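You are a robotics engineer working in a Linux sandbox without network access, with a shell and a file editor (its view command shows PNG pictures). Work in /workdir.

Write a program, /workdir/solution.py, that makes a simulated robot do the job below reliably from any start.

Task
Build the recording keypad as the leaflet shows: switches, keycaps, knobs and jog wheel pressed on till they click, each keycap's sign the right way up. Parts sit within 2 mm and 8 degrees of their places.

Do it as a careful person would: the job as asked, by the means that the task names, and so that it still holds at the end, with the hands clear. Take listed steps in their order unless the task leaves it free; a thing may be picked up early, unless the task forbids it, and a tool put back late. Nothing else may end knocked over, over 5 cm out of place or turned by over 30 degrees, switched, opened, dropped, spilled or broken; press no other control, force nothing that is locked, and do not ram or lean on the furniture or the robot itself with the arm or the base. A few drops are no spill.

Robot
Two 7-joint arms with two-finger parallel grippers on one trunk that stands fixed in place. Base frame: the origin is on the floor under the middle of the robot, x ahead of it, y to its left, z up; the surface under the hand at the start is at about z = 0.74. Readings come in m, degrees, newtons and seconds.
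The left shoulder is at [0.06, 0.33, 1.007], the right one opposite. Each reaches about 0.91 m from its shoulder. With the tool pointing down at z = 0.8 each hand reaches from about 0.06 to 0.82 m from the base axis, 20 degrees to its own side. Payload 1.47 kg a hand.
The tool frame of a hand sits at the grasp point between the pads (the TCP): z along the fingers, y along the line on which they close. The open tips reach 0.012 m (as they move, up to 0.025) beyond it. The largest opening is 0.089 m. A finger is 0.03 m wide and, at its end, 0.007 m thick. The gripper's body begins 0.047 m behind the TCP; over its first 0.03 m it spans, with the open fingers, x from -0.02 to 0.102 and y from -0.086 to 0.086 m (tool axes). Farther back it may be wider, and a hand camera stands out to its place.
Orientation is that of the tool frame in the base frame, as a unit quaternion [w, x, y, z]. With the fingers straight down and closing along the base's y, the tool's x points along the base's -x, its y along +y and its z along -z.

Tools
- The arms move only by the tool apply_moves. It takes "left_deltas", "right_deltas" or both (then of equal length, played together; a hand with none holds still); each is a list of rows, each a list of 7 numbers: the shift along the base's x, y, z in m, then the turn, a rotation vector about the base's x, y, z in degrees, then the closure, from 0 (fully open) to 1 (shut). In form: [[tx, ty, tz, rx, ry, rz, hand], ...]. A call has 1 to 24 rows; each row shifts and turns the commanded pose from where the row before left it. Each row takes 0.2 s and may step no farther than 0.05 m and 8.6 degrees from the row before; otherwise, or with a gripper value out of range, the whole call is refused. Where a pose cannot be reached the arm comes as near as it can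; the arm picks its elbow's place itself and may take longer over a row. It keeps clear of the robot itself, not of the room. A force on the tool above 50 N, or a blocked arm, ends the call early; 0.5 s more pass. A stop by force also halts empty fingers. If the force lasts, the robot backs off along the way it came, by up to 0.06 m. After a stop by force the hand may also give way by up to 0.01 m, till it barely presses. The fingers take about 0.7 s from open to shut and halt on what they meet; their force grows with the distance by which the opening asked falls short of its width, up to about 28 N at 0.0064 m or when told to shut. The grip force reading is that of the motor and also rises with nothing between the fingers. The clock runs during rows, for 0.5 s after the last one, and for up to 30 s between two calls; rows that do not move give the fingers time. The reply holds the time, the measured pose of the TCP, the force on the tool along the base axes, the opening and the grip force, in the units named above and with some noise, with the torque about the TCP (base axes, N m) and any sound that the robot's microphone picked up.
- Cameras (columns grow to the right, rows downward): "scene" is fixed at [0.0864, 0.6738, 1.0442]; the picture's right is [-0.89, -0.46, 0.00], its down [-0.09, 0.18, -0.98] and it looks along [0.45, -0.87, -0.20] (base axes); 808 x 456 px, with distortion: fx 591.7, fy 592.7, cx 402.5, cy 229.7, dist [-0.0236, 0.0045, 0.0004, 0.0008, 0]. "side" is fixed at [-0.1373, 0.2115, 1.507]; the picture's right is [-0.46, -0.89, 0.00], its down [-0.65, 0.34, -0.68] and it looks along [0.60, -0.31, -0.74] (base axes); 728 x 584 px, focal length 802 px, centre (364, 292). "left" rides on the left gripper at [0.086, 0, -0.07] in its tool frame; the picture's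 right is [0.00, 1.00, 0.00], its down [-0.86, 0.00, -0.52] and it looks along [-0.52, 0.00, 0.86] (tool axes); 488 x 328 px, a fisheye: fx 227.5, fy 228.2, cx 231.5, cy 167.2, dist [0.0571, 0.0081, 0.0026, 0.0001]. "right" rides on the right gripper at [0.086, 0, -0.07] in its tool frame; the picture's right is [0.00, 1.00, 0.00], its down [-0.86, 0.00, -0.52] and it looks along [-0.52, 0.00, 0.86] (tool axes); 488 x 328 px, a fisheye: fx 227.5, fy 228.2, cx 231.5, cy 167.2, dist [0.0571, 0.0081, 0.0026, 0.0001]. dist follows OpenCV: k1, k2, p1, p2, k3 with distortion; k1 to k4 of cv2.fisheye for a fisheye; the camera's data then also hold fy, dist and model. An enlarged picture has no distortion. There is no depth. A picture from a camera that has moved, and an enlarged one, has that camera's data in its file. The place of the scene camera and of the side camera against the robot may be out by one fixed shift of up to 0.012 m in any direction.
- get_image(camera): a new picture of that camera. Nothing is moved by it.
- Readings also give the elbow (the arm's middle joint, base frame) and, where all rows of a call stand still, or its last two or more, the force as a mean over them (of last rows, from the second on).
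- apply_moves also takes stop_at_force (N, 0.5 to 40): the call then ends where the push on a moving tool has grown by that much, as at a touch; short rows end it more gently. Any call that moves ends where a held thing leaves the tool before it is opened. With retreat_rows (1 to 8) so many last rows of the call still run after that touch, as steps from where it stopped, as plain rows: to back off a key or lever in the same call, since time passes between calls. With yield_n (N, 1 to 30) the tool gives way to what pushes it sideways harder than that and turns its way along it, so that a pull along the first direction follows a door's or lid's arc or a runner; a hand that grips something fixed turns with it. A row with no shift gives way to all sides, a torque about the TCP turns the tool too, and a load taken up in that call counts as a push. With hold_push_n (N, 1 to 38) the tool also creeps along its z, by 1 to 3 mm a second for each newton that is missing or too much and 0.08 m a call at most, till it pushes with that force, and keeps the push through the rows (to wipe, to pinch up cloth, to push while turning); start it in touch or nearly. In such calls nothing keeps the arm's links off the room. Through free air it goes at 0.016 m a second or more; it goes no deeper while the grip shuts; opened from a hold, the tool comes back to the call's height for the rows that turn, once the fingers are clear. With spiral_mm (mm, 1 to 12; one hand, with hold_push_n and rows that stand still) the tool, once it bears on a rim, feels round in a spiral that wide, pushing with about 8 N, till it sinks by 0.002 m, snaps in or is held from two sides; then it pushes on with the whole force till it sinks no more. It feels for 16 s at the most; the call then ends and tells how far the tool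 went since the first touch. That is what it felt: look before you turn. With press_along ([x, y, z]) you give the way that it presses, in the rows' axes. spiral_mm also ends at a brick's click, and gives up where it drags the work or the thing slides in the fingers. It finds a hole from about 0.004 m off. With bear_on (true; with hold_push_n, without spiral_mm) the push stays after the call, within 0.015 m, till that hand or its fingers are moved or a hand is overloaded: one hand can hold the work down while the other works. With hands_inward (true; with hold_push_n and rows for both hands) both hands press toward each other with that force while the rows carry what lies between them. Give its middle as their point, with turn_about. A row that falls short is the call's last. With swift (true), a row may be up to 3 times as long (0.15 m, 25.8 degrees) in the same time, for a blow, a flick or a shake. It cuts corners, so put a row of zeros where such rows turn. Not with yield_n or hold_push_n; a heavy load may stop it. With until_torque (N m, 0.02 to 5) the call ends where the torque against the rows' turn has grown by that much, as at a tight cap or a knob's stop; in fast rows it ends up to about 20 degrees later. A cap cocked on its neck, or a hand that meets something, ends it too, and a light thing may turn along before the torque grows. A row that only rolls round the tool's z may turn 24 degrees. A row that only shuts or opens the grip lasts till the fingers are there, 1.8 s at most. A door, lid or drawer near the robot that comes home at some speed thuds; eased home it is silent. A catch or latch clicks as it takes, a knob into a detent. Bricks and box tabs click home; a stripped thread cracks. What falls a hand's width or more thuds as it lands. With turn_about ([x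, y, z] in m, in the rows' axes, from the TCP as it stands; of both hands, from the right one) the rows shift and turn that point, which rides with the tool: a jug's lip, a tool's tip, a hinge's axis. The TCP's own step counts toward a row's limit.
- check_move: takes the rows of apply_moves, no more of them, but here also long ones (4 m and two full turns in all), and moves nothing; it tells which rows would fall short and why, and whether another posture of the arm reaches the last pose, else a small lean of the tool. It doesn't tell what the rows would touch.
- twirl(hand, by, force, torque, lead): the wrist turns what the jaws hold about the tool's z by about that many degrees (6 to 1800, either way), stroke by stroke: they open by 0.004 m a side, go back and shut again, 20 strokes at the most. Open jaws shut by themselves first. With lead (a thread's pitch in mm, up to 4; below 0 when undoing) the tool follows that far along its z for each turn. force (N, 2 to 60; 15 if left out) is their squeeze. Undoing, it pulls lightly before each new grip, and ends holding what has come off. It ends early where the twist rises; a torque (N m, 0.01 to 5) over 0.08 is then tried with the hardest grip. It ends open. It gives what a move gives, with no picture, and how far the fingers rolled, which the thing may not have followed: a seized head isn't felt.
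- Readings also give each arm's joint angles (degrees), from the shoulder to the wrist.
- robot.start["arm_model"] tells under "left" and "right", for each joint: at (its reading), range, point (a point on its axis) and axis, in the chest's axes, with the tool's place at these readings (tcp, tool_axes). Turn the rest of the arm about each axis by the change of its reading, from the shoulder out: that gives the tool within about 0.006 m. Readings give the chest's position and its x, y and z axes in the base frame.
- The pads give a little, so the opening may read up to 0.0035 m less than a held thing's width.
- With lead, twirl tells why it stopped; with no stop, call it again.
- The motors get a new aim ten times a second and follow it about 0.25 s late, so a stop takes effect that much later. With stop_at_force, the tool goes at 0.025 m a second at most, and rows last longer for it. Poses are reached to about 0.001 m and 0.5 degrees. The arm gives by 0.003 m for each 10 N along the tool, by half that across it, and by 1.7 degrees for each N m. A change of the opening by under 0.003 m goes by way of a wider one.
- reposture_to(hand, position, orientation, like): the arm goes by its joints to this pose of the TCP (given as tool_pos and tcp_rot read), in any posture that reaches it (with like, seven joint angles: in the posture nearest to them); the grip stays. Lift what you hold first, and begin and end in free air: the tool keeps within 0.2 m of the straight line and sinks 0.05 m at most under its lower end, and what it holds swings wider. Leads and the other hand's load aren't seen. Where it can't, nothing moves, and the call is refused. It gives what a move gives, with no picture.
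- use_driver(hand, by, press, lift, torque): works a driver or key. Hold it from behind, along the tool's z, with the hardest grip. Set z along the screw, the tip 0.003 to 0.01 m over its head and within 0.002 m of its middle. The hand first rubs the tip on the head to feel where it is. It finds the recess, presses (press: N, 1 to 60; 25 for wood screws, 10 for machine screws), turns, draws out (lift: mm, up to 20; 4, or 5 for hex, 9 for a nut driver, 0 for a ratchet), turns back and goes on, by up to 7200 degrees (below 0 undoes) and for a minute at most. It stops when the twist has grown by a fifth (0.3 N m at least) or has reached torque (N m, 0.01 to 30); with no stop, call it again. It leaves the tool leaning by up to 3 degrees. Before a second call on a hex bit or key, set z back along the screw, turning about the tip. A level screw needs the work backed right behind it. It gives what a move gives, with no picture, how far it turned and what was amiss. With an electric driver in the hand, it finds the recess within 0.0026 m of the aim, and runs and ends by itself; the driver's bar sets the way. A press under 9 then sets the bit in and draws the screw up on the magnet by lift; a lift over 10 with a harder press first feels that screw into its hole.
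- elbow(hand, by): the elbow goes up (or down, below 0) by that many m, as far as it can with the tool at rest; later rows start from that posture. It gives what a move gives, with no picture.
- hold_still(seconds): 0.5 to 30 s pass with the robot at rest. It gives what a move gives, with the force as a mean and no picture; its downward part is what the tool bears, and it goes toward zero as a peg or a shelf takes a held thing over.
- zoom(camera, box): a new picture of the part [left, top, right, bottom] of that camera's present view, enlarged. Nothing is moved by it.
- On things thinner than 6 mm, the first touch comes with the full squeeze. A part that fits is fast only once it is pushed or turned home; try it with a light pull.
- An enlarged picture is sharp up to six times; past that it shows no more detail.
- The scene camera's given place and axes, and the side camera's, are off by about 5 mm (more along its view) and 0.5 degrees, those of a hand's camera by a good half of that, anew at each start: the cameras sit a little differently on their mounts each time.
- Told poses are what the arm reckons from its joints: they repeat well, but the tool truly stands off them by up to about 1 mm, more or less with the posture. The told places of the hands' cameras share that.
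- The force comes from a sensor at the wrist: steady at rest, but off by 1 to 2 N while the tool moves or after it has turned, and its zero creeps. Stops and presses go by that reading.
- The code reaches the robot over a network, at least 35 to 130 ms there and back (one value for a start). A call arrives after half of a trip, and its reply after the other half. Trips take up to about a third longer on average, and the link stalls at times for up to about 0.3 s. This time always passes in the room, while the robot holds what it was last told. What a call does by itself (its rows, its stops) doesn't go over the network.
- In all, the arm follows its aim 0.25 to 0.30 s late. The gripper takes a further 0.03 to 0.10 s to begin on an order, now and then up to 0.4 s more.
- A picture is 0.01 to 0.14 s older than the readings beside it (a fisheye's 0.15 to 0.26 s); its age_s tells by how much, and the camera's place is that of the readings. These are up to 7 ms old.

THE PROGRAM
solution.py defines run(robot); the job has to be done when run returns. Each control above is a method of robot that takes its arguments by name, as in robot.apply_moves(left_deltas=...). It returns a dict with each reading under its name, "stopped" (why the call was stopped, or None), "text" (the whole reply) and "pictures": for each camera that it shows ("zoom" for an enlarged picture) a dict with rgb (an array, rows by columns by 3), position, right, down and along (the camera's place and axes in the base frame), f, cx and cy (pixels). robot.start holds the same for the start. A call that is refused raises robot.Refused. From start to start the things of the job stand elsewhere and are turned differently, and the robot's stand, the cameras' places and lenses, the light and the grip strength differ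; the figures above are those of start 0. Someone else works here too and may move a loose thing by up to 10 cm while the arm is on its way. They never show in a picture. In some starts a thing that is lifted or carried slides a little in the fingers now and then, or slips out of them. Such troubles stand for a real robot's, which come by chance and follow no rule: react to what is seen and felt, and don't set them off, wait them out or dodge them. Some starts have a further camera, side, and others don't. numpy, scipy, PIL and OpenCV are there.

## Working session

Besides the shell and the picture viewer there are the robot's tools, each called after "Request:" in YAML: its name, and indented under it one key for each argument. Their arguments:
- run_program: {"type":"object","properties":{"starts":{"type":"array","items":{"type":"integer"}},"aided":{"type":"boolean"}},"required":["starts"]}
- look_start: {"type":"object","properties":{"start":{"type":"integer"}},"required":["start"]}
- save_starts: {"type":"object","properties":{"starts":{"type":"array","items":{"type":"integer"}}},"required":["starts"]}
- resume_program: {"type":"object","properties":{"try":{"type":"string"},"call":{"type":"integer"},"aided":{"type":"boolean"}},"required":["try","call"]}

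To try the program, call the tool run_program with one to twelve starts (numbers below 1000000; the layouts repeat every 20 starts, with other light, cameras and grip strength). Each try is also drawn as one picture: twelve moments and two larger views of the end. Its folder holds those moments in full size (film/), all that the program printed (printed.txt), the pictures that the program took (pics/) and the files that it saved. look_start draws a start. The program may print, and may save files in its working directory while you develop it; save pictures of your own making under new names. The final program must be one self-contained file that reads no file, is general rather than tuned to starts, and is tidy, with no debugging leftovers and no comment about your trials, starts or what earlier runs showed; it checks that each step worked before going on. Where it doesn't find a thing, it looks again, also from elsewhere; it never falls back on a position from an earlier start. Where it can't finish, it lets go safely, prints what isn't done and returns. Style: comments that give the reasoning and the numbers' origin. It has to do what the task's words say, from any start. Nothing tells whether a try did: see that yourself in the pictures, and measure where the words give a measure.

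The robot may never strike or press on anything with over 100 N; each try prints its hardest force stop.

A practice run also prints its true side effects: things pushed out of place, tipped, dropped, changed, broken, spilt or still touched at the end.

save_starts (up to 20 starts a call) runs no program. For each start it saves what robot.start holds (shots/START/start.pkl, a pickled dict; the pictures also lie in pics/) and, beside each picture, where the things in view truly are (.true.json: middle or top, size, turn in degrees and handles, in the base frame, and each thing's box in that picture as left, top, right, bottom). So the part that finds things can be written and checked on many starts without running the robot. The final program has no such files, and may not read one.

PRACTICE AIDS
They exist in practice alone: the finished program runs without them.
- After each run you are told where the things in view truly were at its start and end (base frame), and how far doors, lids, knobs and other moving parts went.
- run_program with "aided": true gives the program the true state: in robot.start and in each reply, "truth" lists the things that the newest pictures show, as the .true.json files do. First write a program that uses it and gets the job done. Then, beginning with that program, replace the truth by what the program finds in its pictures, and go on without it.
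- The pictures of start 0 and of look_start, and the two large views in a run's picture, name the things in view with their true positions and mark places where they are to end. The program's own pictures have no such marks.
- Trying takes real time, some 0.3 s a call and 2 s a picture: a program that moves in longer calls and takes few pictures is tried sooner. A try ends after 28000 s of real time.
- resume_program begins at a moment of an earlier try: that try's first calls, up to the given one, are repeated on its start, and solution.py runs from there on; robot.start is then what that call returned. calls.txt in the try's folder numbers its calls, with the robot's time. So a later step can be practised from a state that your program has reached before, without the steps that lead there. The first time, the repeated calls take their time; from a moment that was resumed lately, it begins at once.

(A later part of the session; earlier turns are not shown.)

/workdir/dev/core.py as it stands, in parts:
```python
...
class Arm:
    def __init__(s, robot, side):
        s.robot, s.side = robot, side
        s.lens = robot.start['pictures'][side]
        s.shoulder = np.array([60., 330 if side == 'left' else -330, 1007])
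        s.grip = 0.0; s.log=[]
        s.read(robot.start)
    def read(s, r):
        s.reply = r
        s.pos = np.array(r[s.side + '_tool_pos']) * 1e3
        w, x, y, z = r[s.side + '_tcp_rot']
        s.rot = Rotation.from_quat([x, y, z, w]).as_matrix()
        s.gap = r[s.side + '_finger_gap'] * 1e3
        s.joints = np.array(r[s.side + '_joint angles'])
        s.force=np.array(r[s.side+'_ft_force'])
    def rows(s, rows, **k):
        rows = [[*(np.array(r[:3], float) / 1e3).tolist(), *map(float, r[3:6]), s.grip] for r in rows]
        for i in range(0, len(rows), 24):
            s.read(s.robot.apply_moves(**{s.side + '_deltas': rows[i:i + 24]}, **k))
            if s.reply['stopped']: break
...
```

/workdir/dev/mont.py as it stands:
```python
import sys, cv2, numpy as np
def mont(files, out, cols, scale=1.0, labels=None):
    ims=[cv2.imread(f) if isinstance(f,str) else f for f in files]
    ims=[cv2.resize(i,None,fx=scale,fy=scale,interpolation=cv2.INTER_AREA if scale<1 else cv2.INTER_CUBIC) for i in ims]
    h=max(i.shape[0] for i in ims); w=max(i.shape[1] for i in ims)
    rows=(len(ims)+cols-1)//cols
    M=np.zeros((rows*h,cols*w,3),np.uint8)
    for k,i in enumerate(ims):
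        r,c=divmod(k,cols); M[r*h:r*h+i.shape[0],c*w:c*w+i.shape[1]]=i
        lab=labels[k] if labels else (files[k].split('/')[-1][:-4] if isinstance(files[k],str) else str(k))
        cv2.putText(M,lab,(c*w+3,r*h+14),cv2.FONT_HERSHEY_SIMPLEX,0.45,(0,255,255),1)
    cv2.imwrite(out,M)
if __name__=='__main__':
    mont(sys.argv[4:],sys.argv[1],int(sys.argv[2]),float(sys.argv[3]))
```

View /workdir/view/a.png

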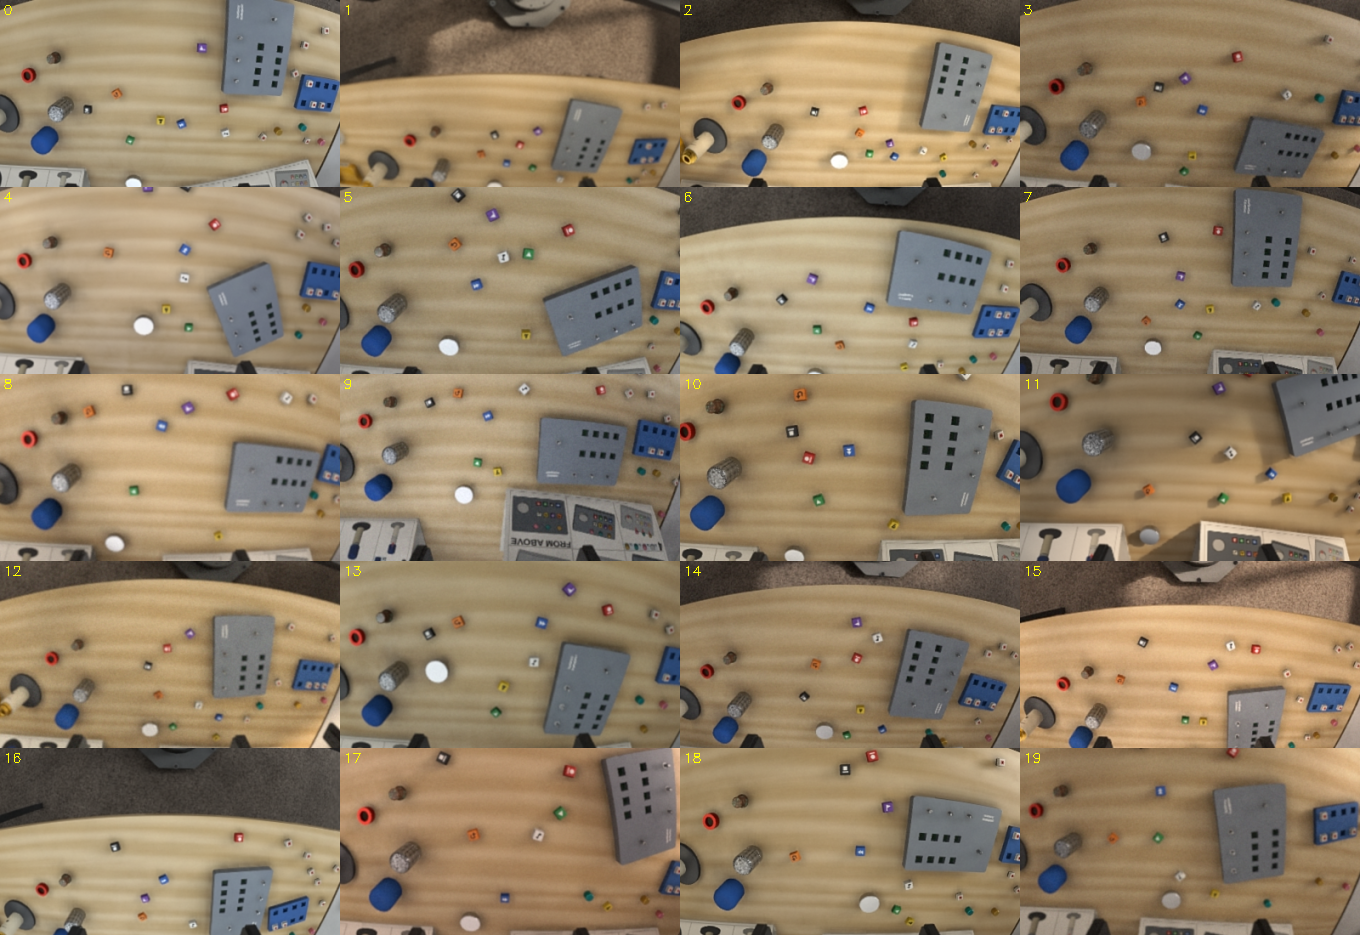

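```bash
cd /workdir; cat > dev/p1_geometry.py <<'E'
import itertools

import cv2
import numpy as np
from scipy import ndimage
from scipy.optimize import least_squares
from scipy.spatial import ConvexHull
from scipy.spatial.transform import Rotation

# ---------------------------------------------------------------------------
# Geometry. Lengths are mm, angles degrees, poses 4 x 4 matrices.
# ---------------------------------------------------------------------------

UP = np.array([0.0, 0.0, 1.0])


def turn(*rotation_vector):
    return Rotation.from_rotvec(np.ravel(rotation_vector), degrees=True).as_matrix()


def rotation_vector(matrix):
    return Rotation.from_matrix(matrix).as_rotvec(degrees=True)


def wrap(angle, period=360.0):
    return (angle + period / 2) % period - period / 2


def heading(vector):
    return np.degrees(np.arctan2(vector[1], vector[0]))


def unit(vectors):
    return vectors / (np.linalg.norm(vectors, axis=-1, keepdims=True) + 1e-12)


def pose(position=(0, 0, 0), rotation=np.eye(3)):
    result = np.eye(4)
    result[:3, :3], result[:3, 3] = rotation, position
    return result


def level_pose(x, y, z, yaw=0.0):
    return pose((x, y, z), turn(0, 0, yaw))


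def inverse(frame):
    return pose(-frame[:3, :3].T @ frame[:3, 3], frame[:3, :3].T)


def apply(frame, points):
    return np.asarray(points, float) @ frame[:3, :3].T + frame[:3, 3]


def raised(frame, height):
    return pose((0, 0, height)) @ frame


def grid(*axes):
    return np.array(list(itertools.product(*axes)), float)


def rectangle(length, width, z):
    return np.array([[x * length / 2, y * width / 2, z]
                     for x, y in ((1, 1), (-1, 1), (-1, -1), (1, -1))])


def square(width, z):
    return rectangle(width, width, z)


def circle(diameter, z, corners=32, at=(0, 0)):
    angle = np.arange(corners) * 2 * np.pi / corners
    return np.c_[at[0] + diameter / 2 * np.cos(angle), at[1] + diameter / 2 * np.sin(angle),
                 np.full(corners, z)]


def points_along(start, end, step):
    count = max(1, round(np.linalg.norm(end - start) / step))
    return start + (np.arange(count)[:, None] + 0.5) / count * (end - start)


class Shape:
    """A thing as a camera sees it: points on its edges, and convex blocks that hide edges.

    Each row of edges holds a point, the edge's direction and the normals of the
    two faces that meet there. A smooth edge shows only where it is the outline.
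    """

    def __init__(self, edges=np.zeros((0, 4, 3)), smooth=(), blocks=()):
        self.edges, self.smooth, self.blocks = edges, np.array(smooth, bool), list(blocks)

    def __add__(self, other):
        return Shape(np.r_[self.edges, other.edges], np.r_[self.smooth, other.smooth],
                     self.blocks + other.blocks)

    def at(self, frame):
        edges = self.edges @ frame[:3, :3].T
        edges[:, 0] += frame[:3, 3]
        blocks = [(planes @ inverse(frame), apply(frame, corners), colour)
                  for planes, corners, colour in self.blocks]
        return Shape(edges, self.smooth, blocks)

    @property
    def corners(self):
        return np.concatenate([corners for _, corners, _ in self.blocks])

    def hides(self, points, eye):
        """Whether a block lies on the line from each point to the eye."""
        ray = unit(eye - points)
        start = points + 0.3 * ray          # a point on a block's own surface is not hidden
        hidden = np.zeros(len(points), bool)
        for planes, _, _ in self.blocks:
            slope = ray @ planes[:, :3].T + 1e-9
            crossing = -(start @ planes[:, :3].T + planes[:, 3] + 0.02) / slope
            enters = np.where(slope < 0, crossing, 0).max(1).clip(0)
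            hidden |= enters < np.where(slope > 0, crossing, np.inf).min(1)
        return hidden

    def visible_edges(self, eye, cover=None):
        """Points and directions of the edges that show from eye, past the shape cover."""
        facing = np.einsum('nkj,nj->nk', self.edges[:, 2:], eye - self.edges[:, 0]) > 0
        edges = self.edges[np.where(self.smooth, facing[:, 0] != facing[:, 1], facing.any(1))]
        for shape in (self, cover or Shape()):
            edges = edges[~shape.hides(edges[:, 0], eye)]
        return edges[:, 0], edges[:, 1]


def block(colour, *rings, step=1.5):
    """The convex solid round the given rings of corners."""
    corners = np.concatenate(rings)
    hull = ConvexHull(corners)
    edges, smooth = [], []
    for face, others in enumerate(hull.neighbors):
        for other in others[others > face]:
            normals = hull.equations[[face, other], :3]
            if normals[0] @ normals[1] < 0.9999:
                start, end = corners[np.intersect1d(*hull.simplices[[face, other]])]
                for point in points_along(start, end, step):
                    edges.append([point, unit(end - start), *normals])
                    smooth.append(normals[0] @ normals[1] > np.cos(np.radians(35)))
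    planes = np.unique(hull.equations.round(5), axis=0)
    return Shape(np.array(edges), smooth, [(planes, corners, colour)])


def outline(ring, step=1.5):
    """A closed line drawn on a surface that faces up."""
    edges = [[point, unit(end - start), UP, UP] for start, end in zip(ring, np.roll(ring, 1, 0))
             for point in points_along(start, end, step)]
    return Shape(np.array(edges), [False] * len(edges))


# ---------------------------------------------------------------------------
# Pictures, and fitting shapes to them
# ---------------------------------------------------------------------------

class View:
    """An enlarged, and so undistorted, picture of a hand's camera."""

    def __init__(self, picture, tool, arm):
        self.rgb, self.tool, self.arm = picture['rgb'], tool, arm
        self.focal = picture['f']
        self.centre = np.array([picture['cx'], picture['cy']])
        self.size = np.array(self.rgb.shape[1::-1])
        self.soft = cv2.GaussianBlur(self.rgb.astype(np.float32), (0, 0), 0.8)

    @property
    def camera(self):
        return self.tool @ self.arm.mount

    @property
    def eye(self):
        return self.camera[:3, 3]

    def project(self, points, camera=None):
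        local = apply(inverse(self.camera if camera is None else camera), points)
        return self.centre + self.focal * local[..., :2] / local[..., 2:].clip(1)

    def on_level(self, pixels, z):
        """Where the rays through the pixels meet the height z."""
        flat = (np.asarray(pixels, float) - self.centre) / self.focal
        rays = np.concatenate([flat, np.ones_like(flat[..., :1])], -1) @ self.camera[:3, :3].T
        return self.eye + rays * (z - self.eye[2]) / rays[..., 2:].clip(None, -1e-3)

    def holds(self, pixels, margin=0):
        return ((pixels >= margin) & (pixels <= self.size - 1 - margin)).all(-1)

    def pixels_per_mm(self, point):
        return self.focal / apply(inverse(self.camera), point)[2]

    def sample(self, pixels, image=None):
        """Interpolated values of image (the picture if left out) at a 2-D array of pixels."""
        return cv2.remap(self.soft if image is None else image, pixels.astype(np.float32), None,
                         cv2.INTER_LINEAR, borderMode=cv2.BORDER_REPLICATE)

    def edge_pixels(self, points, directions):
        """Where edge points show, and the unit vectors across the edges there."""
        pixels = self.project(points)
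        along = unit(self.project(points + 0.1 * directions) - pixels)
        return pixels, along[:, ::-1] * [-1, 1]

    def nearest_edges(self, pixels, across, reach):
        """Offset along across to the likeliest edge within reach pixels, and its weight."""
        steps = np.arange(-np.ceil(reach) - 1, np.ceil(reach) + 1.1, 0.5)
        line = pixels[:, None] + steps[:, None] * across[:, None]
        aside = across[:, None, ::-1] * [-1, 1]
        profile = sum(self.sample(line + k * aside) for k in (-1.5, 0, 1.5)) / 3
        slope = np.linalg.norm(profile[:, 2:] - profile[:, :-2], axis=2)
        before, here, after = slope[:, :-2], slope[:, 1:-1], slope[:, 2:]
        contrast = here / (here + 5)        # 5 grey levels a pixel is well over the grain
        merit = contrast * (here >= before) * (here > after) / (1 + (steps[2:-2] / reach) ** 2)
        best = np.arange(len(pixels)), merit.argmax(1)
        peak = (before - after) / (2 * (before - 2 * here + after) - 1e-6)
        return steps[2:-2][best[1]] + 0.5 * peak[best].clip(-1, 1), contrast[best] * (merit[best] > 0)

    def match(self, shape, reach, cover=None):
        """Pair the shape's visible edge points with edges of the picture, up to reach pixels off."""
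        points, directions = shape.visible_edges(self.eye, cover)
        pixels, across = self.edge_pixels(points, directions)
        seen = self.holds(pixels, 3)
        if seen.sum() < 8:
            return np.zeros((0, 3)), np.zeros((0, 2)), np.zeros((0, 2)), np.zeros(0)
        offset, weight = self.nearest_edges(pixels[seen], across[seen], reach)
        return points[seen], pixels[seen] + offset[:, None] * across[seen], across[seen], weight

    def agreement(self, shape, cover=None, within=0.3):
        """The share, from 0 to 1, of the shape's edges that lie within so many mm of a real edge."""
        slack = max(0.8, within * self.pixels_per_mm(shape.edges[:, 0].mean(0)))
        points, found, across, weight = self.match(shape, 1.5 * slack, cover)
        miss = ((self.project(points) - found) * across).sum(1)
        return float(np.mean(weight * np.exp(-0.5 * (miss / slack) ** 2))) if len(miss) else 0.0

    def fit(self, shape, frame, spread, reach=1.5, cover=None, axes=np.eye(3)):
        """Move the shape from frame till its edges lie on the picture's.

        spread says how far frame may be off, as three shifts and three turns in
        the given axes; 0 holds a freedom fixed. Edges are sought reach mm far.
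        """
        def moved(change):
            change = change * spread
            return pose(frame[:3, 3] + axes @ change[:3], turn(axes @ change[3:]) @ frame[:3, :3])

        change, scale = np.zeros(6), self.pixels_per_mm(frame[:3, 3])
        for pixel_reach in np.geomspace(max(reach * scale, 2), max(0.25 * scale, 1.5), 4):
            points, found, across, weight = self.match(shape.at(moved(change)), pixel_reach, cover)
            local = apply(inverse(moved(change)), points)

            def misses(change):
                return ((self.project(apply(moved(change), local)) - found) * across).sum(1)

            slopes = np.transpose([misses(change + 1e-3 * e) - misses(change) for e in np.eye(6)]) * 1e3
            for _ in range(5):
                miss = misses(change)
                # Neighbouring points share their errors, so each counts as good to 0.3 mm only.
                trust = weight ** 2 / (1 + (3 * miss / pixel_reach) ** 2) ** 2 / (0.3 * scale) ** 2
                normal = slopes.T @ (trust[:, None] * slopes) + np.eye(6)
                change = change - np.linalg.solve(normal, slopes.T @ (trust * miss) + change)
        return moved(change)
E
cat > dev/dbg.py <<'E'
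import sys,pickle,numpy as np,cv2
sys.path.insert(0,'/workdir/dev')
from mont import mont
import p1_geometry as G
CAM_AXES = np.array([[0, 1, 0], [-0.8559, 0, -0.5171], [-0.5171, 0, 0.8559]]).T
class FakeArm:
    def __init__(s): s.mount=G.pose([86,0,-70],G.Rotation.from_matrix(CAM_AXES).as_matrix()); s.nominal=s.mount.copy()
def view_of(l,arm,cls=None):
    p=l['pic']; A=G.Rotation.from_matrix(np.array([p['right'],p['down'],p['along']]).T).as_matrix()
    pos=l['pos'] if 'pos' in l else np.array(l['p'])*1e3
    v=(cls or G.View)(p,G.pose(pos,A@arm.nominal[:3,:3].T),arm); v.gap=l.get('gap'); v.tag=l.get('tag'); return v
def draw(v,shapes,scale=1,cover=None,crop=None,gain=1.0,cols=((0,255,255),(255,255,0),(255,0,255),(0,255,0))):
    im=np.clip(v.rgb[...,::-1]*float(gain),0,255).astype(np.uint8); o=np.zeros(2)
    if crop is not None:
        c=v.project(np.array(crop[0],float)); r=crop[1]*v.pixels_per_mm(np.array(crop[0],float)); n=crop[2]
        scale=n/(2*r); o=c-r
        im=cv2.warpAffine(im,np.array([[scale,0,-o[0]*scale],[0,scale,-o[1]*scale]]),(n,n),flags=cv2.INTER_CUBIC)
    else: im=cv2.warpAffine(im,np.array([[scale,0,0],[0,scale,0.]]),(int(488*scale),)*2,flags=cv2.INTER_CUBIC)
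    im=np.ascontiguousarray(im)
    for s,c in zip(shapes,list(cols)*20):
        P,D=s.visible_edges(v.eye,cover)
        for u in (v.project(P)-o)*scale:
            if abs(u).max()<3000: cv2.circle(im,(int(u[0]*16),int(u[1]*16)),12,c,-1,cv2.LINE_AA,4)
    return im
E
cat > /tmp/ba.py <<'E'
import sys; sys.path.insert(0,'/workdir/dev')
from dbg import *
from p1_geometry import *
import time
HOLES=[(x,y) for y in (-1,-46) for x in (-72,-47,-22,3)]
case=Shape()
for x,y in HOLES: case=case+outline(square(14.14,0)+[x,y,0],2.5)
def calibrate(arm,views,frame,zsig,use=None):
    start=arm.nominal
    cams=[]
    for v in views:
        f=v.fit(case,frame,np.array([5,5,5,.5,.5,1]),reach=5)
        f=v.fit(case,f,np.array([5,5,5,.5,.5,1]),reach=1)
        P,found,across,w=v.match(case.at(f),2)
        cams.append((apply(inverse(f),P),found,across,w,v.agreement(case.at(f))))
    n=len(views)
    def res(x):
        m=start@pose(x[:3],turn(x[3:6])); F=frame@level_pose(*x[6:10]); r=[]
        for k,(v,(P,found,across,w,_)) in enumerate(zip(views,cams)):
            cam=v.tool@pose(x[10+6*k:13+6*k],turn(x[13+6*k:16+6*k]))@m
            r.append(((v.project(apply(F,P),cam)-found)*across).sum(1)*w/0.5)
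        return np.concatenate(r+[x[10:]/np.tile([.25,.25,.25,.05,.05,.05],n),[x[8]/zsig],x[:3]/5,x[3:6]/0.5])
    s=least_squares(res,np.zeros(10+6*n),loss='soft_l1')
    return s.x,[round(c[4],2) for c in cams]
np.set_printoptions(suppress=True,precision=2,linewidth=200)
for st in (20,2,8):
    d=pickle.load(open(f'/workdir/runs/008_start{st}/log.pkl','rb'))
    t=[t for t in d['truth'] if 'case' in t['name']][0]
    frame=level_pose(t['centre'][0]*1e3,t['centre'][1]*1e3,762,t['yaw'])
    for side in ('left','right'):
        arm=FakeArm(); V=[view_of(l,arm) for l in d['log'] if l['side']==side and l['tag']=='ba']
        for name,idx,zs in (('all free',range(7),5),('all fix',range(7),.01),('4 level',(0,1,4,5),.01),('3 level',(0,6,5),.01),('4 w lean',(0,2,3,5),5)):
            t0=time.time(); x,ag=calibrate(arm,[V[i] for i in idx],frame,zs)
            print(st,side,name.ljust(9),arm.nominal[:3,:3]@x[:3],x[3:6],x[6:10],np.abs(x[10:].reshape(-1,6)).max(0),min(ag),round(time.time()-t0,1))
E
python /tmp/ba.py
```

```text
20 left all free  [ 0.65 -3.44  2.19] [ 0.06  0.03 -0.57] [ 0.53  0.17 -0.93  0.38] [0.25 0.16 0.22 0.02 0.03 0.02] 0.82 0.4
20 left all fix   [ 0.65 -3.44  1.28] [ 0.06  0.03 -0.57] [ 0.53  0.16 -0.    0.38] [0.37 0.16 0.2  0.02 0.03 0.02] 0.82 0.5
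20 left 4 level   [ 0.75 -2.91  1.4 ] [ 0.04 -0.12 -0.29] [ 0.56 -0.06  0.    0.06] [0.18 0.1  0.14 0.01 0.03 0.02] 0.82 0.2
20 left 3 level   [ 0.52 -3.25  1.1 ] [ 0.14 -0.04 -0.44] [0.52 0.06 0.   0.24] [0.19 0.17 0.22 0.01 0.01 0.01] 0.82 0.1
20 left 4 w lean  [ 0.65 -3.42  2.15] [ 0.07  0.02 -0.56] [ 0.45  0.13 -0.9   0.37] [0.14 0.2  0.21 0.02 0.03 0.01] 0.82 0.2
20 right all free  [-3.83  0.56  2.84] [ 0.08 -0.06 -0.23] [ 0.49 -0.51 -0.37  0.26] [0.17 0.29 0.27 0.04 0.06 0.03] 0.81 0.4
20 right all fix   [-3.83  0.57  2.48] [ 0.08 -0.07 -0.22] [ 0.5  -0.5  -0.    0.26] [0.28 0.29 0.28 0.04 0.06 0.03] 0.81 0.5
20 right 4 level   [-3.79  0.65  2.4 ] [ 0.07 -0.07 -0.14] [ 0.57 -0.58  0.    0.16] [0.06 0.07 0.18 0.04 0.05 0.02] 0.83 0.2
20 right 3 level   [-3.7   0.63  2.52] [ 0.06 -0.1  -0.18] [ 0.52 -0.5   0.    0.18] [0.05 0.04 0.09 0.03 0.05 0.01] 0.82 0.1
20 right 4 w lean  [-3.75  0.69  3.12] [ 0.02 -0.12 -0.18] [ 0.43 -0.6  -0.37  0.2 ] [0.07 0.26 0.14 0.03 0.04 0.03] 0.81 0.2
2 left all free  [-5.98 -1.62  8.59] [ 0.1   0.3  -0.02] [ 0.35 -0.22 -0.46 -0.01] [0.18 0.22 0.18 0.06 0.03 0.02] 0.85 0.7
2 left all fix   [-5.97 -1.63  8.14] [ 0.11  0.3  -0.03] [ 0.34 -0.22 -0.   -0.  ] [0.23 0.23 0.19 0.06 0.03 0.02] 0.85 0.7
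2 left 4 level   [-5.94 -1.68  8.12] [ 0.09  0.32 -0.13] [ 0.34 -0.13  0.    0.1 ] [0.18 0.18 0.18 0.04 0.03 0.03] 0.86 0.2
2 left 3 level   [-6.04 -1.46  8.05] [0.14 0.23 0.01] [ 0.3  -0.14  0.   -0.05] [0.06 0.06 0.14 0.04 0.03 0.03] 0.86 0.2
2 left 4 w lean  [-6.01 -1.61  8.67] [ 0.1   0.28 -0.  ] [ 0.36 -0.19 -0.43 -0.04] [0.09 0.11 0.12 0.04 0.03 0.02] 0.85 0.2
2 right all free  [-1.27 -1.62  4.22] [-0.06  0.15  0.05] [ 0.27 -0.02 -0.46  0.1 ] [0.17 0.11 0.24 0.04 0.04 0.02] 0.85 0.5
2 right all fix   [-1.26 -1.62  3.76] [-0.05  0.15  0.05] [ 0.27 -0.03 -0.    0.1 ] [0.26 0.11 0.23 0.04 0.04 0.02] 0.85 0.5
2 right 4 level   [-1.39 -1.85  3.71] [-0.    0.23  0.01] [0.28 0.04 0.   0.16] [0.07 0.06 0.28 0.04 0.04 0.01] 0.85 0.2
2 right 3 level   [-1.33 -1.62  3.72] [0.01 0.16 0.06] [ 0.25 -0.03  0.    0.09] [0.13 0.14 0.16 0.04 0.02 0.01] 0.85 0.1
2 right 4 w lean  [-1.31 -1.81  4.26] [-0.05  0.21  0.03] [ 0.32  0.02 -0.45  0.13] [0.03 0.04 0.2  0.02 0.04 0.01] 0.85 0.2
8 left all free  [-1.23 -2.94 -0.08] [-0.28 -0.11  0.04] [-0.22  0.58 -0.05  0.08] [0.16 0.18 0.56 0.05 0.02 0.02] 0.83 0.4
8 left all fix   [-1.23 -2.94 -0.13] [-0.28 -0.11  0.04] [-0.22  0.58 -0.    0.08] [0.16 0.18 0.56 0.05 0.02 0.02] 0.83 0.4
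8 left 4 level   [-1.25 -3.04 -0.04] [-0.27 -0.08  0.02] [-0.21  0.61  0.    0.1 ] [0.17 0.11 0.44 0.05 0.03 0.03] 0.83 0.2
8 left 3 level   [-1.33 -2.85 -0.26] [-0.25 -0.15  0.17] [-0.17  0.46 -0.   -0.06] [0.08 0.09 0.61 0.04 0.03 0.01] 0.85 0.1
8 left 4 w lean  [-1.39 -3.06 -0.19] [-0.24 -0.08  0.05] [-0.22  0.56 -0.02  0.08] [0.09 0.22 0.52 0.04 0.02 0.02] 0.85 0.1
8 right all free  [ 3.63  1.93 -4.12] [0.23 0.01 0.12] [ 0.09 -0.35 -0.78 -0.04] [0.13 0.37 0.3  0.02 0.03 0.02] 0.83 0.4
8 right all fix   [ 3.63  1.94 -4.89] [0.23 0.01 0.12] [ 0.09 -0.36 -0.   -0.04] [0.3  0.36 0.32 0.02 0.03 0.02] 0.83 0.5
8 right 4 level   [ 3.73  1.71 -4.74] [ 0.2   0.1  -0.04] [ 0.04 -0.34 -0.    0.16] [0.16 0.14 0.38 0.02 0.01 0.02] 0.87 0.2
8 right 3 level   [ 3.67  1.7  -4.93] [0.23 0.07 0.08] [ 0.09 -0.31 -0.    0.01] [0.1  0.11 0.28 0.02 0.03 0.02] 0.86 0.2
8 right 4 w lean  [ 3.74  1.89 -4.09] [0.2  0.02 0.15] [ 0.07 -0.35 -0.83 -0.06] [0.08 0.11 0.31 0.02 0.03 0.02] 0.83 0.2
```

```bash
cd /workdir; cat > /tmp/col.py <<'E'
import sys; sys.path.insert(0,'/workdir/dev')
from dbg import *
from p1_geometry import *
import json
np.set_printoptions(suppress=True,precision=2,linewidth=200)
HE={(20,'left'):([.65,-3.44,1.28],[.06,.03,-.57]),(20,'right'):([-3.83,.57,2.48],[.08,-.07,-.22]),(2,'left'):([-5.97,-1.63,8.14],[.11,.3,-.03]),(2,'right'):([-1.26,-1.62,3.76],[-.05,.15,.05]),(8,'left'):([-1.23,-2.94,-.13],[-.28,-.11,.04]),(8,'right'):([3.63,1.94,-4.89],[.23,.01,.12])}
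ims=[]
for st in (20,2,8):
    d=pickle.load(open(f'/workdir/runs/008_start{st}/log.pkl','rb'))
    for side in ('left','right'):
        arm=FakeArm(); t,r=HE[st,side]; arm.mount=pose(arm.nominal[:3,3]+t,arm.nominal[:3,:3]@turn(r))
        V=[view_of(l,arm) for l in d['log'] if l['side']==side and l['tag']=='survey']
        px=np.concatenate([v.soft[::4,::4].reshape(-1,3) for v in V])+4
        w=px[(px[:,0]>1.25*px[:,2])&(px[:,1]>px[:,2])&(px[:,1]>70)]
        wood=np.median(w,0); print(st,side,'wood',wood,len(w)/len(px))
        white=wood/np.array([1.17,1,0.68])
        for k in (2,3,4):
            v=V[k]; L=np.log((v.soft+4)/wood)
            a=L[...,0]-L[...,1]; b=L[...,2]-L[...,1]
            if (st,side) in((20,'left'),(2,'right'),(8,'left'),(20,'right')): ims.append(np.clip(128+np.dstack([b*250,L[...,1]*100,a*500]),0,255).astype(np.uint8))
mont(ims,'/workdir/view/a.png',6,0.5)
E
python /tmp/col.py
```

```text
20 left wood [141.02 114.49  82.82] 0.3470953148795127
20 right wood [144.04 114.95  81.13] 0.8074218400071665
2 left wood [168.38 147.49 105.6 ] 0.4551307892143689
2 right wood [175.15 148.5  104.81] 0.7495073009047747
8 left wood [161.25 132.47  96.01] 0.49735734121651887
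8 right wood [177.93 151.67 113.14] 0.698557735375795
```

View /workdir/view/a.png

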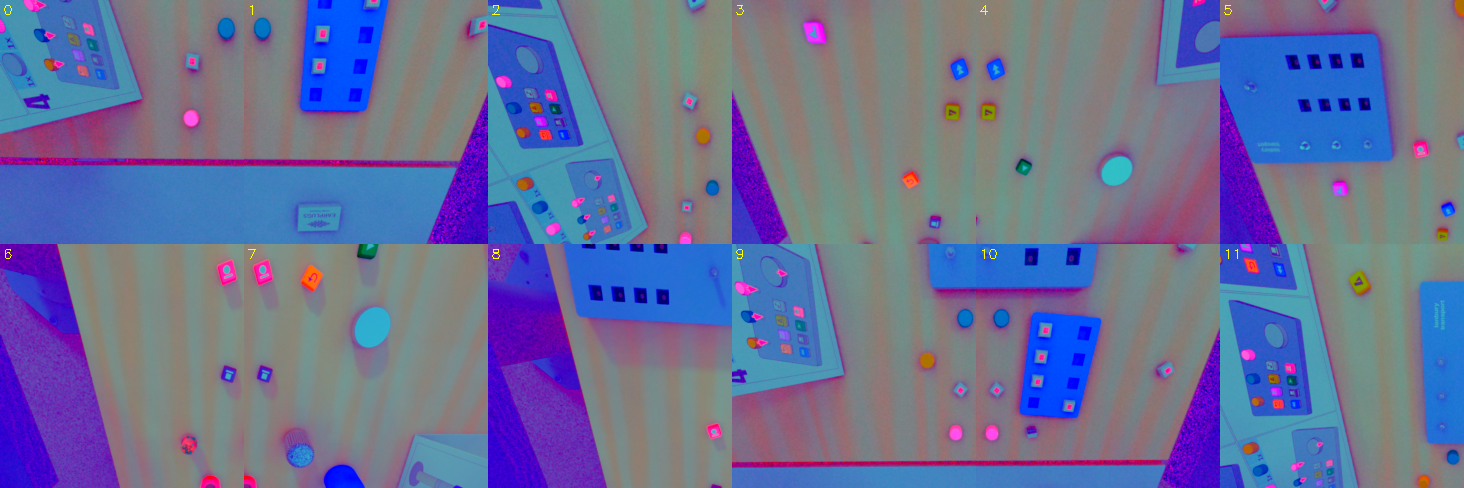

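```bash
cd /workdir; cat >> dev/dbg.py <<'E'
HE={(20,'left'):([.65,-3.44,1.28],[.06,.03,-.57]),(20,'right'):([-3.83,.57,2.48],[.08,-.07,-.22]),(2,'left'):([-5.97,-1.63,8.14],[.11,.3,-.03]),(2,'right'):([-1.26,-1.62,3.76],[-.05,.15,.05]),(8,'left'):([-1.23,-2.94,-.13],[-.28,-.11,.04]),(8,'right'):([3.63,1.94,-4.89],[.23,.01,.12])}
def arm_for(st,side):
    arm=FakeArm(); t,r=HE[st,side]; arm.mount=G.pose(arm.nominal[:3,3]+t,arm.nominal[:3,:3]@G.turn(r)); return arm
np.set_printoptions(suppress=True,precision=2,linewidth=200)
E
cat > /tmp/col.py <<'E'
import sys; sys.path.insert(0,'/workdir/dev')
from dbg import *
from p1_geometry import *
ims=[];rows=[]
for st in (20,2,8):
    d=pickle.load(open(f'/workdir/runs/008_start{st}/log.pkl','rb'))
    for side in ('left','right'):
        arm=arm_for(st,side)
        V=[view_of(l,arm) for l in d['log'] if l['side']==side and l['tag']=='survey']
        px=np.concatenate([v.soft[::4,::4].reshape(-1,3) for v in V])+8
        wood=np.median(px[(px[:,0]>1.25*px[:,2])&(px[:,1]>px[:,2])&(px[:,1]>70)],0)
        for k,v in enumerate(V):
            L=np.log((v.soft+8)/wood); a=L[...,0]-L[...,1]; b=L[...,2]-L[...,1]; l=L[...,1]
            m=~((abs(a+0.35*b)<0.09)&(b>-0.22)&(b<0.16)&(l>-0.9))
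            m=ndimage.binary_opening(m,iterations=1)
            im=v.rgb[...,::-1].copy(); im[~m]=im[~m]//2+np.array([0,100,0],np.uint8)
            if (st,side,k) in[(20,'left',2),(20,'left',4),(20,'right',3),(20,'right',0),(2,'right',3),(2,'right',0),(2,'left',3),(2,'left',4),(8,'left',3),(8,'left',4),(8,'right',3),(8,'right',0)]: ims.append(im)
            lab,n=ndimage.label(m)
            for i in range(1,n+1):
                yx=np.argwhere(lab==i)
                if 80<len(yx) and yx.min()>0 and yx.max()<487:
                    p=v.on_level(yx.mean(0)[::-1],750); s=v.pixels_per_mm(p); ar=len(yx)/s/s
                    core=ndimage.binary_erosion(lab==i,iterations=2)
                    if ar<2500 and core.sum()>10: rows.append((np.median(a[core]),np.median(b[core]),np.median(l[core]),ar,st,side[0],p[:2].round()))
mont(ims,'/workdir/view/a.png',6,0.5)
for r in sorted(rows,key=lambda r:round(np.arctan2(r[1],r[0]),1)): print('%.2f %.2f %.2f %d'%r[:4],*r[4:],end=' | ')
E
python /tmp/col.py
```

```text
-0.60 -0.16 -0.09 410 20 r [ 544. -301.] | -0.67 -0.20 -0.07 403 8 r [ 492. -223.] | -0.68 -0.20 -0.11 403 8 r [ 492. -223.] | -0.57 -0.16 -0.13 385 8 r [ 492. -221.] | -0.58 -0.16 -0.18 392 8 r [ 492. -221.] | -0.75 -0.24 -0.06 439 2 r [ 614. -117.] | -0.04 -0.20 -0.06 80 20 l [681. 151.] | -0.00 -0.71 0.15 383 20 r [ 494. -229.] | 0.00 -0.71 0.17 382 20 r [ 494. -229.] | -0.00 -0.59 0.02 357 20 r [ 493. -226.] | -0.00 -0.60 0.06 356 20 r [ 493. -226.] | 0.01 -0.84 0.20 409 2 l [628.  89.] | 0.01 -0.77 0.25 439 8 l [603. -38.] | 0.01 -0.73 0.05 389 8 r [602. -38.] | 0.04 -0.49 -0.08 350 2 l [587. 172.] | 0.08 -0.53 -0.13 309 20 l [518.  66.] | 0.08 -0.44 -0.28 123 20 l [763.  63.] | 0.08 -0.43 -0.27 283 20 l [787. 136.] | 0.08 -0.49 -0.37 321 2 l [586. 171.] | 0.09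 -0.51 -0.13 310 8 l [543. 235.] | 0.10 -0.43 -0.30 258 8 l [815. 170.] | 0.13 -0.43 -0.40 119 8 r [757. -63.] | 0.02 -0.05 -1.11 76 20 l [627. 217.] | 0.40 -0.47 -0.21 485 2 r [ 556. -147.] | 0.39 -0.45 -0.23 426 2 r [ 556. -144.] | 0.42 -0.47 -0.49 507 20 r [ 432. -323.] | 0.41 -0.46 -0.39 475 8 r [ 339. -294.] | 0.38 -0.33 -0.31 409 20 r [ 431. -321.] | 0.25 -0.18 -0.72 29 2 r [ 432. -350.] | 0.16 -0.08 -1.24 373 20 r [ 345. -447.] | 0.22 -0.07 -0.68 70 2 r [ 438. -340.] | 0.18 -0.05 -1.08 294 2 r [ 445. -353.] | 0.22 -0.07 -0.72 283 2 r [ 442. -350.] | 0.12 -0.03 -0.19 115 8 l [725. 220.] | 0.14 -0.04 -0.29 92 20 l [679. 181.] | 0.12 -0.03 -0.28 75 20 l [679. 213.] | 0.18 -0.04 -1.06 356 8 r [ 341. -349.] | 0.18 -0.02 -1.01 365 8 r [ 344. -348.] | 1.00 0.01 -1.10 1096 20 r [ 372. -528.] | 0.96 0.03 -1.06 1123 8 r [ 372. -429.] | 0.84 0.06 -1.44 1043 2 r [ 472. -429.] | 0.86 0.19 -0.84 483 2 r [ 501. -142.] | 0.86 0.19 -0.87 483 2 r [ 500. -142.] | 0.80 0.18 -0.81 431 2 r [ 501. -139.] | 0.78 0.17 -0.78 433 2 r [ 500. -139.] | 0.88 0.17 -0.80 578 8 l [312. -46.] | 0.70 0.16 -0.78 515 8 r [310. -46.] | 0.66 0.18 -0.77 419 20 r [464. -87.] | 0.38 0.41 -0.38 373 20 l [550. 234.] | 0.38 0.40 -0.83 443 2 l [658. 294.] | 0.38 0.40 -0.47 397 8 l [506. 336.] | 0.39 0.40 -0.53 399 8 l [506. 336.] | 0.13 0.17 -0.09 160 20 l [545. 172.] | 0.13 0.17 -0.13 160 20 l [258. 136.] | 0.36 0.43 -0.20 408 8 l [506. 337.] | 0.36 0.43 -0.17 406 8 l [506. 337.] | 0.05 0.18 0.06 185 20 l [302.  83.] | 0.21 0.85 -0.78 537 20 r [ 339. -148.] | 0.17 0.77 -0.66 449 20 r [ 338. -146.] | 0.20 0.86 -0.56 433 2 r [584. -69.] | 0.22 0.87 -0.70 575 8 r [ 339. -124.] | 0.18 0.78 -0.60 447 8 r [ 339. -122.] | -0.01 0.20 -0.02 214 2 l [704. 232.] | -0.00 0.20 0.19 196 8 l [288. 118.] | -0.02 0.18 0.15 196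 20 l [368.  69.] | -0.03 0.20 0.07 220 2 l [404. 319.] | -0.02 0.20 0.06 206 2 l [596. 227.] | -0.03 0.19 -0.82 307 8 l [319. 395.] | -0.02 0.19 0.09 209 8 l [270. 248.] | -0.03 0.18 0.22 210 20 l [534.  24.] | -0.05 0.21 0.04 236 2 l [597. 227.] | -0.04 0.21 0.04 219 2 l [477. 359.] | -0.04 0.20 0.16 213 8 l [499. 273.] | -0.04 0.19 0.10 215 8 l [499. 273.] | -0.06 0.18 0.11 230 20 l [545. 171.] | -0.06 0.18 0.18 235 20 r [534.  25.] | -0.07 0.21 0.17 263 2 l [477. 358.] | -0.06 0.21 -0.05 228 2 l [572. 311.] | -0.09 0.18 -0.28 58 20 r [ 329. -450.] | -0.12 0.23 -0.53 279 20 r [ 465. -391.] | -0.13 0.25 0.47 389 2 l [606.  21.] | -0.15 0.30 -0.31 1789 2 r [ 560. -345.] | -0.12 0.26 -0.75 309 2 r [ 503. -249.] | -0.16 0.31 0.46 1768 2 r [ 636. -195.] | -0.12 0.26 -0.80 313 2 r [ 503. -249.] | -0.12 0.25 0.39 402 2 r [607.  22.] | -0.16 0.31 0.52 1389 2 r [ 636. -198.] | -0.10 0.20 -1.00 232 8 l [446. 335.] | -0.13 0.27 -0.22 1772 8 r [ 446. -345.] | -0.11 0.24 -1.00 384 8 r [ 308. -225.] | -0.13 0.27 0.05 1296 8 r [ 446. -370.] | -0.14 0.28 0.46 1639 8 r [ 621. -278.] | -0.12 0.24 0.28 487 8 r [301.  59.] | -0.10 0.24 -1.05 332 8 r [ 308. -223.] | -0.12 0.23 -0.99 363 20 r [ 465. -394.] | -0.14 0.26 -0.14 1461 20 r [ 446. -457.] | -0.44 0.73 -0.46 418 20 r [ 503. -183.] | -0.45 0.73 -0.44 416 20 r [ 503. -183.] | -0.15 0.27 0.62 1533 20 r [ 680. -306.] | -0.38 0.67 -0.42 398 20 r [ 502. -180.] | -0.13 0.23 0.34 296 20 r [524. -76.] | -0.37 0.66 -0.42 398 20 r [ 502. -180.] | -0.50 0.78 -0.28 538 2 l [624. -53.] | -0.16 0.31 -0.06 1286 2 r [ 560. -370.] | -0.48 0.76 -0.37 459 2 r [624. -52.] | -0.11 0.21 0.00 257 8 l [445. 337.] | -0.13 0.23 0.39 394 8 l [303.  58.] | -0.47 0.77 -0.51 499 8 r [ 371. -168.] | -0.37 0.69 -0.43 439 8 r [ 370. -167.] | -0.20 0.05 -0.32 44 20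 r [ 333. -459.] | -1.29 0.27 -0.20 430 2 l [687. 105.] | -1.27 0.25 -0.33 391 8 l [493. 187.] | -0.25 0.06 -0.36 56 8 r [ 335. -356.] | -1.45 0.26 -0.14 393 20 l [505. 140.] | -1.45 0.26 -0.11 394 20 l [505. 140.] | -1.36 0.25 -0.29 380 20 l [504. 140.] | -1.38 0.24 -0.32 377 20 l [504. 140.] | -1.45 0.27 -0.12 351 8 l [493. 188.] | -1.45 0.27 -0.19 354 8 l [493. 188.] | -1.27 0.24 -0.37 392 8 l [493. 187.] | 
```

View /workdir/view/a.png

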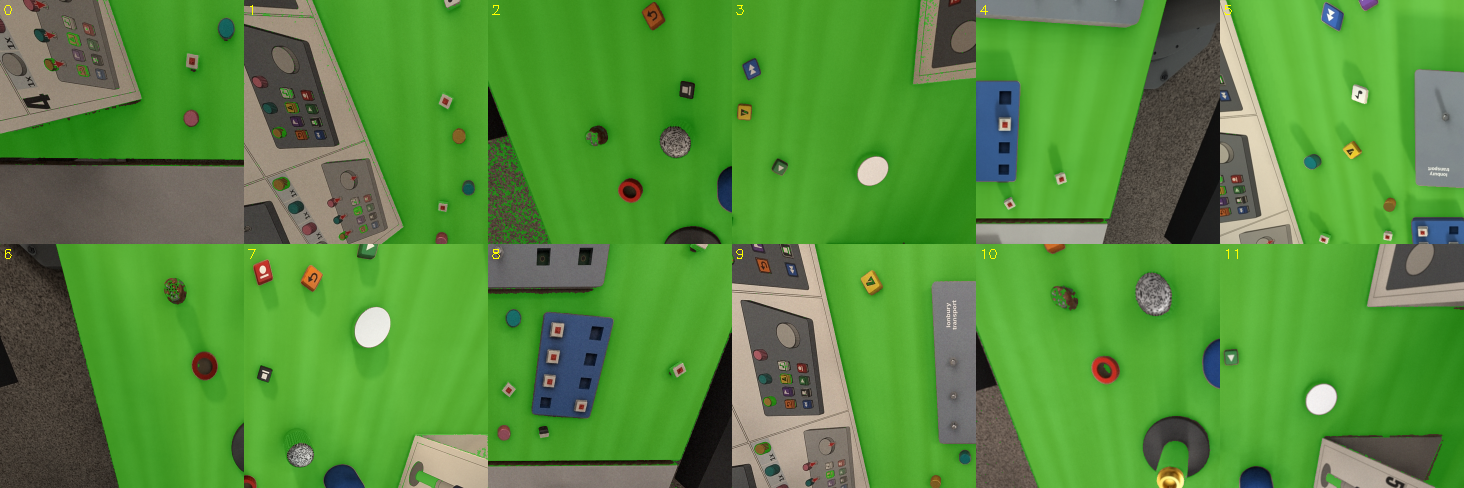

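```bash
cd /workdir; cat > dev/p3_arm.py <<'E'
from p1_geometry import *  # DEV

# ---------------------------------------------------------------------------
# The arms
# ---------------------------------------------------------------------------

FULL_GAP = 88.8


def tool_pose(position, yaw, lean=0.0):
    """Fingers down, the camera on the side yaw; lean raises the camera by a turn about the closing axis."""
    return pose(position, turn(0, 0, yaw) @ np.diag([1.0, -1.0, -1.0]) @ turn(0, lean, 0))


def tool_yaw(tool):
    return heading(tool[:3, 1]) + 90


def finger_length(gap):
    """How far the tips reach past the TCP: they swing on 55 mm links, from 12 (open) to 25 mm."""
    return 12 + np.sqrt(55 ** 2 - (gap / 2 - 8.9) ** 2) - np.sqrt(55 ** 2 - (FULL_GAP / 2 - 8.9) ** 2)


class Arm:
    def __init__(self, robot, side):
        self.robot, self.side = robot, side
        self.sign = 1 if side == 'left' else -1
        self.shoulder = np.array([60.0, self.sign * 330.0, 1007.0])
        self.closure = 0.0
        self.read(robot.start)
        self.lens = robot.start['pictures'][side]
        self.told_mount = inverse(self.tool) @ pose(np.multiply(self.lens['position'], 1e3),
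                                                    self.axes_of(self.lens))
        self.mount = self.told_mount

    @staticmethod
    def axes_of(picture):
        axes = np.transpose([picture['right'], picture['down'], picture['along']])
        return Rotation.from_matrix(axes).as_matrix()

    def read(self, reply):
        w, x, y, z = reply[self.side + '_tcp_rot']
        self.tool = pose(np.multiply(reply[self.side + '_tool_pos'], 1e3),
                         Rotation.from_quat([x, y, z, w]).as_matrix())
        self.gap = reply[self.side + '_finger_gap'] * 1e3
        self.force = np.array(reply[self.side + '_ft_force'])
        self.joints = np.array(reply[self.side + '_joint angles'])
        self.stopped, self.text = reply['stopped'], reply['text']

    @property
    def position(self):
        return self.tool[:3, 3]

    def twist(self, tool):
        """About what the last joint reads there: the camera's side against the line from the shoulder."""
        return wrap(tool_yaw(tool) - heading(tool[:3, 3] - self.shoulder))

    def swing(self, target):
        """The turn about the vertical to target that keeps the last joint off its stops."""
        within_range = (self.twist(target) - self.sign * self.joints[6]
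                        + heading(target[:3, 3] - self.shoulder) - heading(self.position - self.shoulder))
        return within_range + wrap(tool_yaw(target) - tool_yaw(self.tool) - within_range)

    def play(self, rows, **options):
        """Run rows of shifts and turns with the present closure; False if they were stopped."""
        rows = [[*(float(v) / 1e3 for v in row[:3]), *map(float, row[3:]), self.closure] for row in rows]
        for first in range(0, len(rows), 24):
            self.read(self.robot.apply_moves(**{self.side + '_deltas': rows[first:first + 24]}, **options))
            if self.stopped:
                return False
        return True

    def move(self, *targets, step=45.0, **options):
        """Go by straight lines through the targets, step mm and 8 degrees a row at most."""
        rows, here, swing = [], self.tool, self.swing(targets[-1])
        for target in targets:
            yaw = wrap(tool_yaw(target) - tool_yaw(here))
            if abs(swing) > 90 and (abs(yaw) > 5 or abs(swing) > 355 and target is targets[-1]):
                yaw = swing + wrap(yaw - swing)
            swing -= yaw
            tilt = rotation_vector(target[:3, :3] @ (turn(0, 0, yaw) @ here[:3, :3]).T)
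            shift = target[:3, 3] - here[:3, 3]
            count = int(np.ceil(max(np.linalg.norm(shift) / step, np.hypot(yaw, np.linalg.norm(tilt)) / 8, 1)))
            turns = [turn(tilt * k / count) @ turn(0, 0, yaw * k / count) for k in range(count + 1)]
            rows += [[*shift / count, *rotation_vector(b @ a.T)] for a, b in zip(turns, turns[1:])]
            here = target
        return self.play(rows, **options)

    def set_gap(self, gap):
        self.closure = float(np.clip(1 - gap / FULL_GAP, 0, 1))

    def grip(self, gap):
        self.set_gap(gap)
        self.play([np.zeros(6)])

    def reposture(self, target):
        """Go to target with the elbow straight up."""
        x, y, z, w = Rotation.from_matrix(target[:3, :3]).as_quat()
        like = [-self.sign * heading(target[:3, 3] - self.shoulder), 0, 0, 120, 0, 60,
                self.sign * self.twist(target)]
        self.read(self.robot.reposture_to(hand=self.side, position=(target[:3, 3] / 1e3).tolist(),
                                          orientation=[float(v) for v in (w, x, y, z)],
                                          like=[float(v) for v in like]))

    def zoom(self, box):
        picture = self.robot.zoom(camera=self.side, box=[int(round(b)) for b in box])['pictures']['zoom']
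        # The picture's axes are told more finely than the tool's quaternion.
        return View(picture, pose(self.position, self.axes_of(picture) @ self.told_mount[:3, :3].T), self)

    def look(self, centre, radius):
        """An enlarged picture of the ball of this radius round centre."""
        ball = centre + radius * np.r_[np.eye(3), -np.eye(3)] @ (self.tool @ self.mount)[:3, :3].T
        local = apply(inverse(self.tool @ self.mount), ball)
        angle = np.arctan2(np.hypot(local[:, 0], local[:, 1]), local[:, 2])
        bent = angle * np.polyval([*self.lens['dist'][::-1], 1], angle ** 2)      # cv2.fisheye's model
        pixels = (unit(local[:, :2]) * bent[:, None] * [self.lens['f'], self.lens['fy']]
                  + [self.lens['cx'], self.lens['cy']])
        size = np.array(self.lens['rgb'].shape[1::-1])
        return self.zoom(np.r_[pixels.min(0).clip(0, size - 40), pixels.max(0).clip(40, size)])
E
cat > dev/rec.py <<'E'
import pickle,time,numpy as np
class Rec:
    """wraps the robot: logs every call"""
    def __init__(s,robot):
        s._r=robot; s.start=robot.start; s.Refused=robot.Refused; s.log=[]; s.t0=time.time(); s.tag=None
    def __getattr__(s,name):
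        f=getattr(s._r,name)
        def g(**k):
            r=f(**k); s.log.append(dict(name=name,args=k,reply=r,tag=s.tag)); s.last=r; return r
        return g
    def save(s,fn='log.pkl'):
        pickle.dump(dict(start=s.start,log=s.log),open(fn,'wb'))
def extra(text):
    return [l for l in text.split('\n') if l and not l.startswith(('left_','right_','chest','time_s','left joints','right joints'))]
E
cat > solution.py <<'E'
import sys,time
sys.path.insert(0,'/workdir/dev')
from p3_arm import *
from rec import *
def run(robot):
    robot=Rec(robot)
    try: job(robot)
    finally: robot.save(); print('real',time.time()-robot.t0)
def job(robot):
    L,R=Arm(robot,'left'),Arm(robot,'right')
    HE={'left':([-1.23,-2.94,-.13],[-.28,-.11,.04]),'right':([3.63,1.94,-4.89],[.23,.01,.12])}
    for a in (L,R):
        t,r=HE[a.side]; a.mount=pose(np.array([86,0,-70.])+t,a.told_mount[:3,:3]@turn(r))
        a.reposture(tool_pose([330,a.sign*480,1050],-a.sign*90))
    def shots(a,name,p,views,rad=22):
        p=np.array(p,float); az=heading(p-a.shoulder)
        a.move(raised(a.tool,max(0,900-a.position[2])),tool_pose([*p[:2],900],az+views[0][0]))
        for rel,lean in views:
            T=tool_pose([0,0,0],az+rel,lean); T[:3,3]=p-T[:3,2]*55+[0,0,8 if lean else 0]
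            a.move(T); a.play([np.zeros(6)]); robot.tag=name; a.look(p,rad); robot.tag=None
    L.set_gap(55); R.set_gap(70)
    shots(L,'switch',[499,273,750],[(-130,0),(-40,0),(60,0),(140,0),(140,-25),(140,30)])
    shots(L,'lying',[445,336,748],[(130,0),(10,0),(-110,0)])
    shots(L,'teal',[493,188,748],[(-130,0),(-10,0),(110,0),(110,-25)])
    shots(L,'pink',[506,336,748],[(110,0)])
    shots(L,'gold',[543,235,748],[(110,0)])
    shots(L,'white',[302,58,746],[(110,0),(-10,0)])
    L.move(raised(L.tool,100)); L.reposture(tool_pose([330,480,1050],-90))
    shots(R,'red',[310,-46,746],[(130,0),(10,0),(-110,0),(-110,-25),(-110,30)])
    shots(R,'purple',[339,-123,746],[(-110,0),(10,0)])
    shots(R,'blue',[371,-168,746],[(10,0),(110,0)])
    shots(R,'black',[308,-224,746],[(110,0),(10,0)])
    shots(R,'orange',[339,-294,746],[(10,0),(110,0)])
    shots(R,'green',[492,-222,746],[(110,0),(10,0)])
    shots(R,'yellow',[602,-38,746],[(140,0),(-140,0)])
    shots(R,'wheel',[621,-278,746],[(-140,0),(140,0),(90,0),(140,-25)],34)
    # wheel width
    R.move(tool_pose([621,-278,830],150)); R.set_gap(58)
    R.move(tool_pose([621,-278,768],150),stop_at_force=4); R.grip(0); print('wheel gap',R.gap,R.position,R.stopped)
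    R.move(raised(R.tool,40)); R.play([np.zeros(6)]); robot.tag='wheel held'; R.look(apply(R.tool,[0,0,22]),34); robot.tag=None
    R.move(raised(R.tool,-41),stop_at_force=3); R.grip(58); R.move(raised(R.tool,120))
    # how low the leaning hand gets
    R.set_gap(18); P=np.array([440,-110,740.])
    R.reposture(tool_pose([440,-110,900],120))
    for lean in (0,15,30,40,50,60,-15,-25,-35,-42):
        T=tool_pose(P+[0,0,75],120,lean); R.move(T)
        R.move(raised(T,-75),stop_at_force=2)
        print(lean,(R.position-P).round(1),'F',R.force,'M',robot.last['right_moment'],R.joints.round(),str(R.stopped)[:30])
        R.move(raised(R.tool,75+740-R.position[2]))
    R.move(tool_pose([440,-110,900],120))
E
```

```text
(no output)
```

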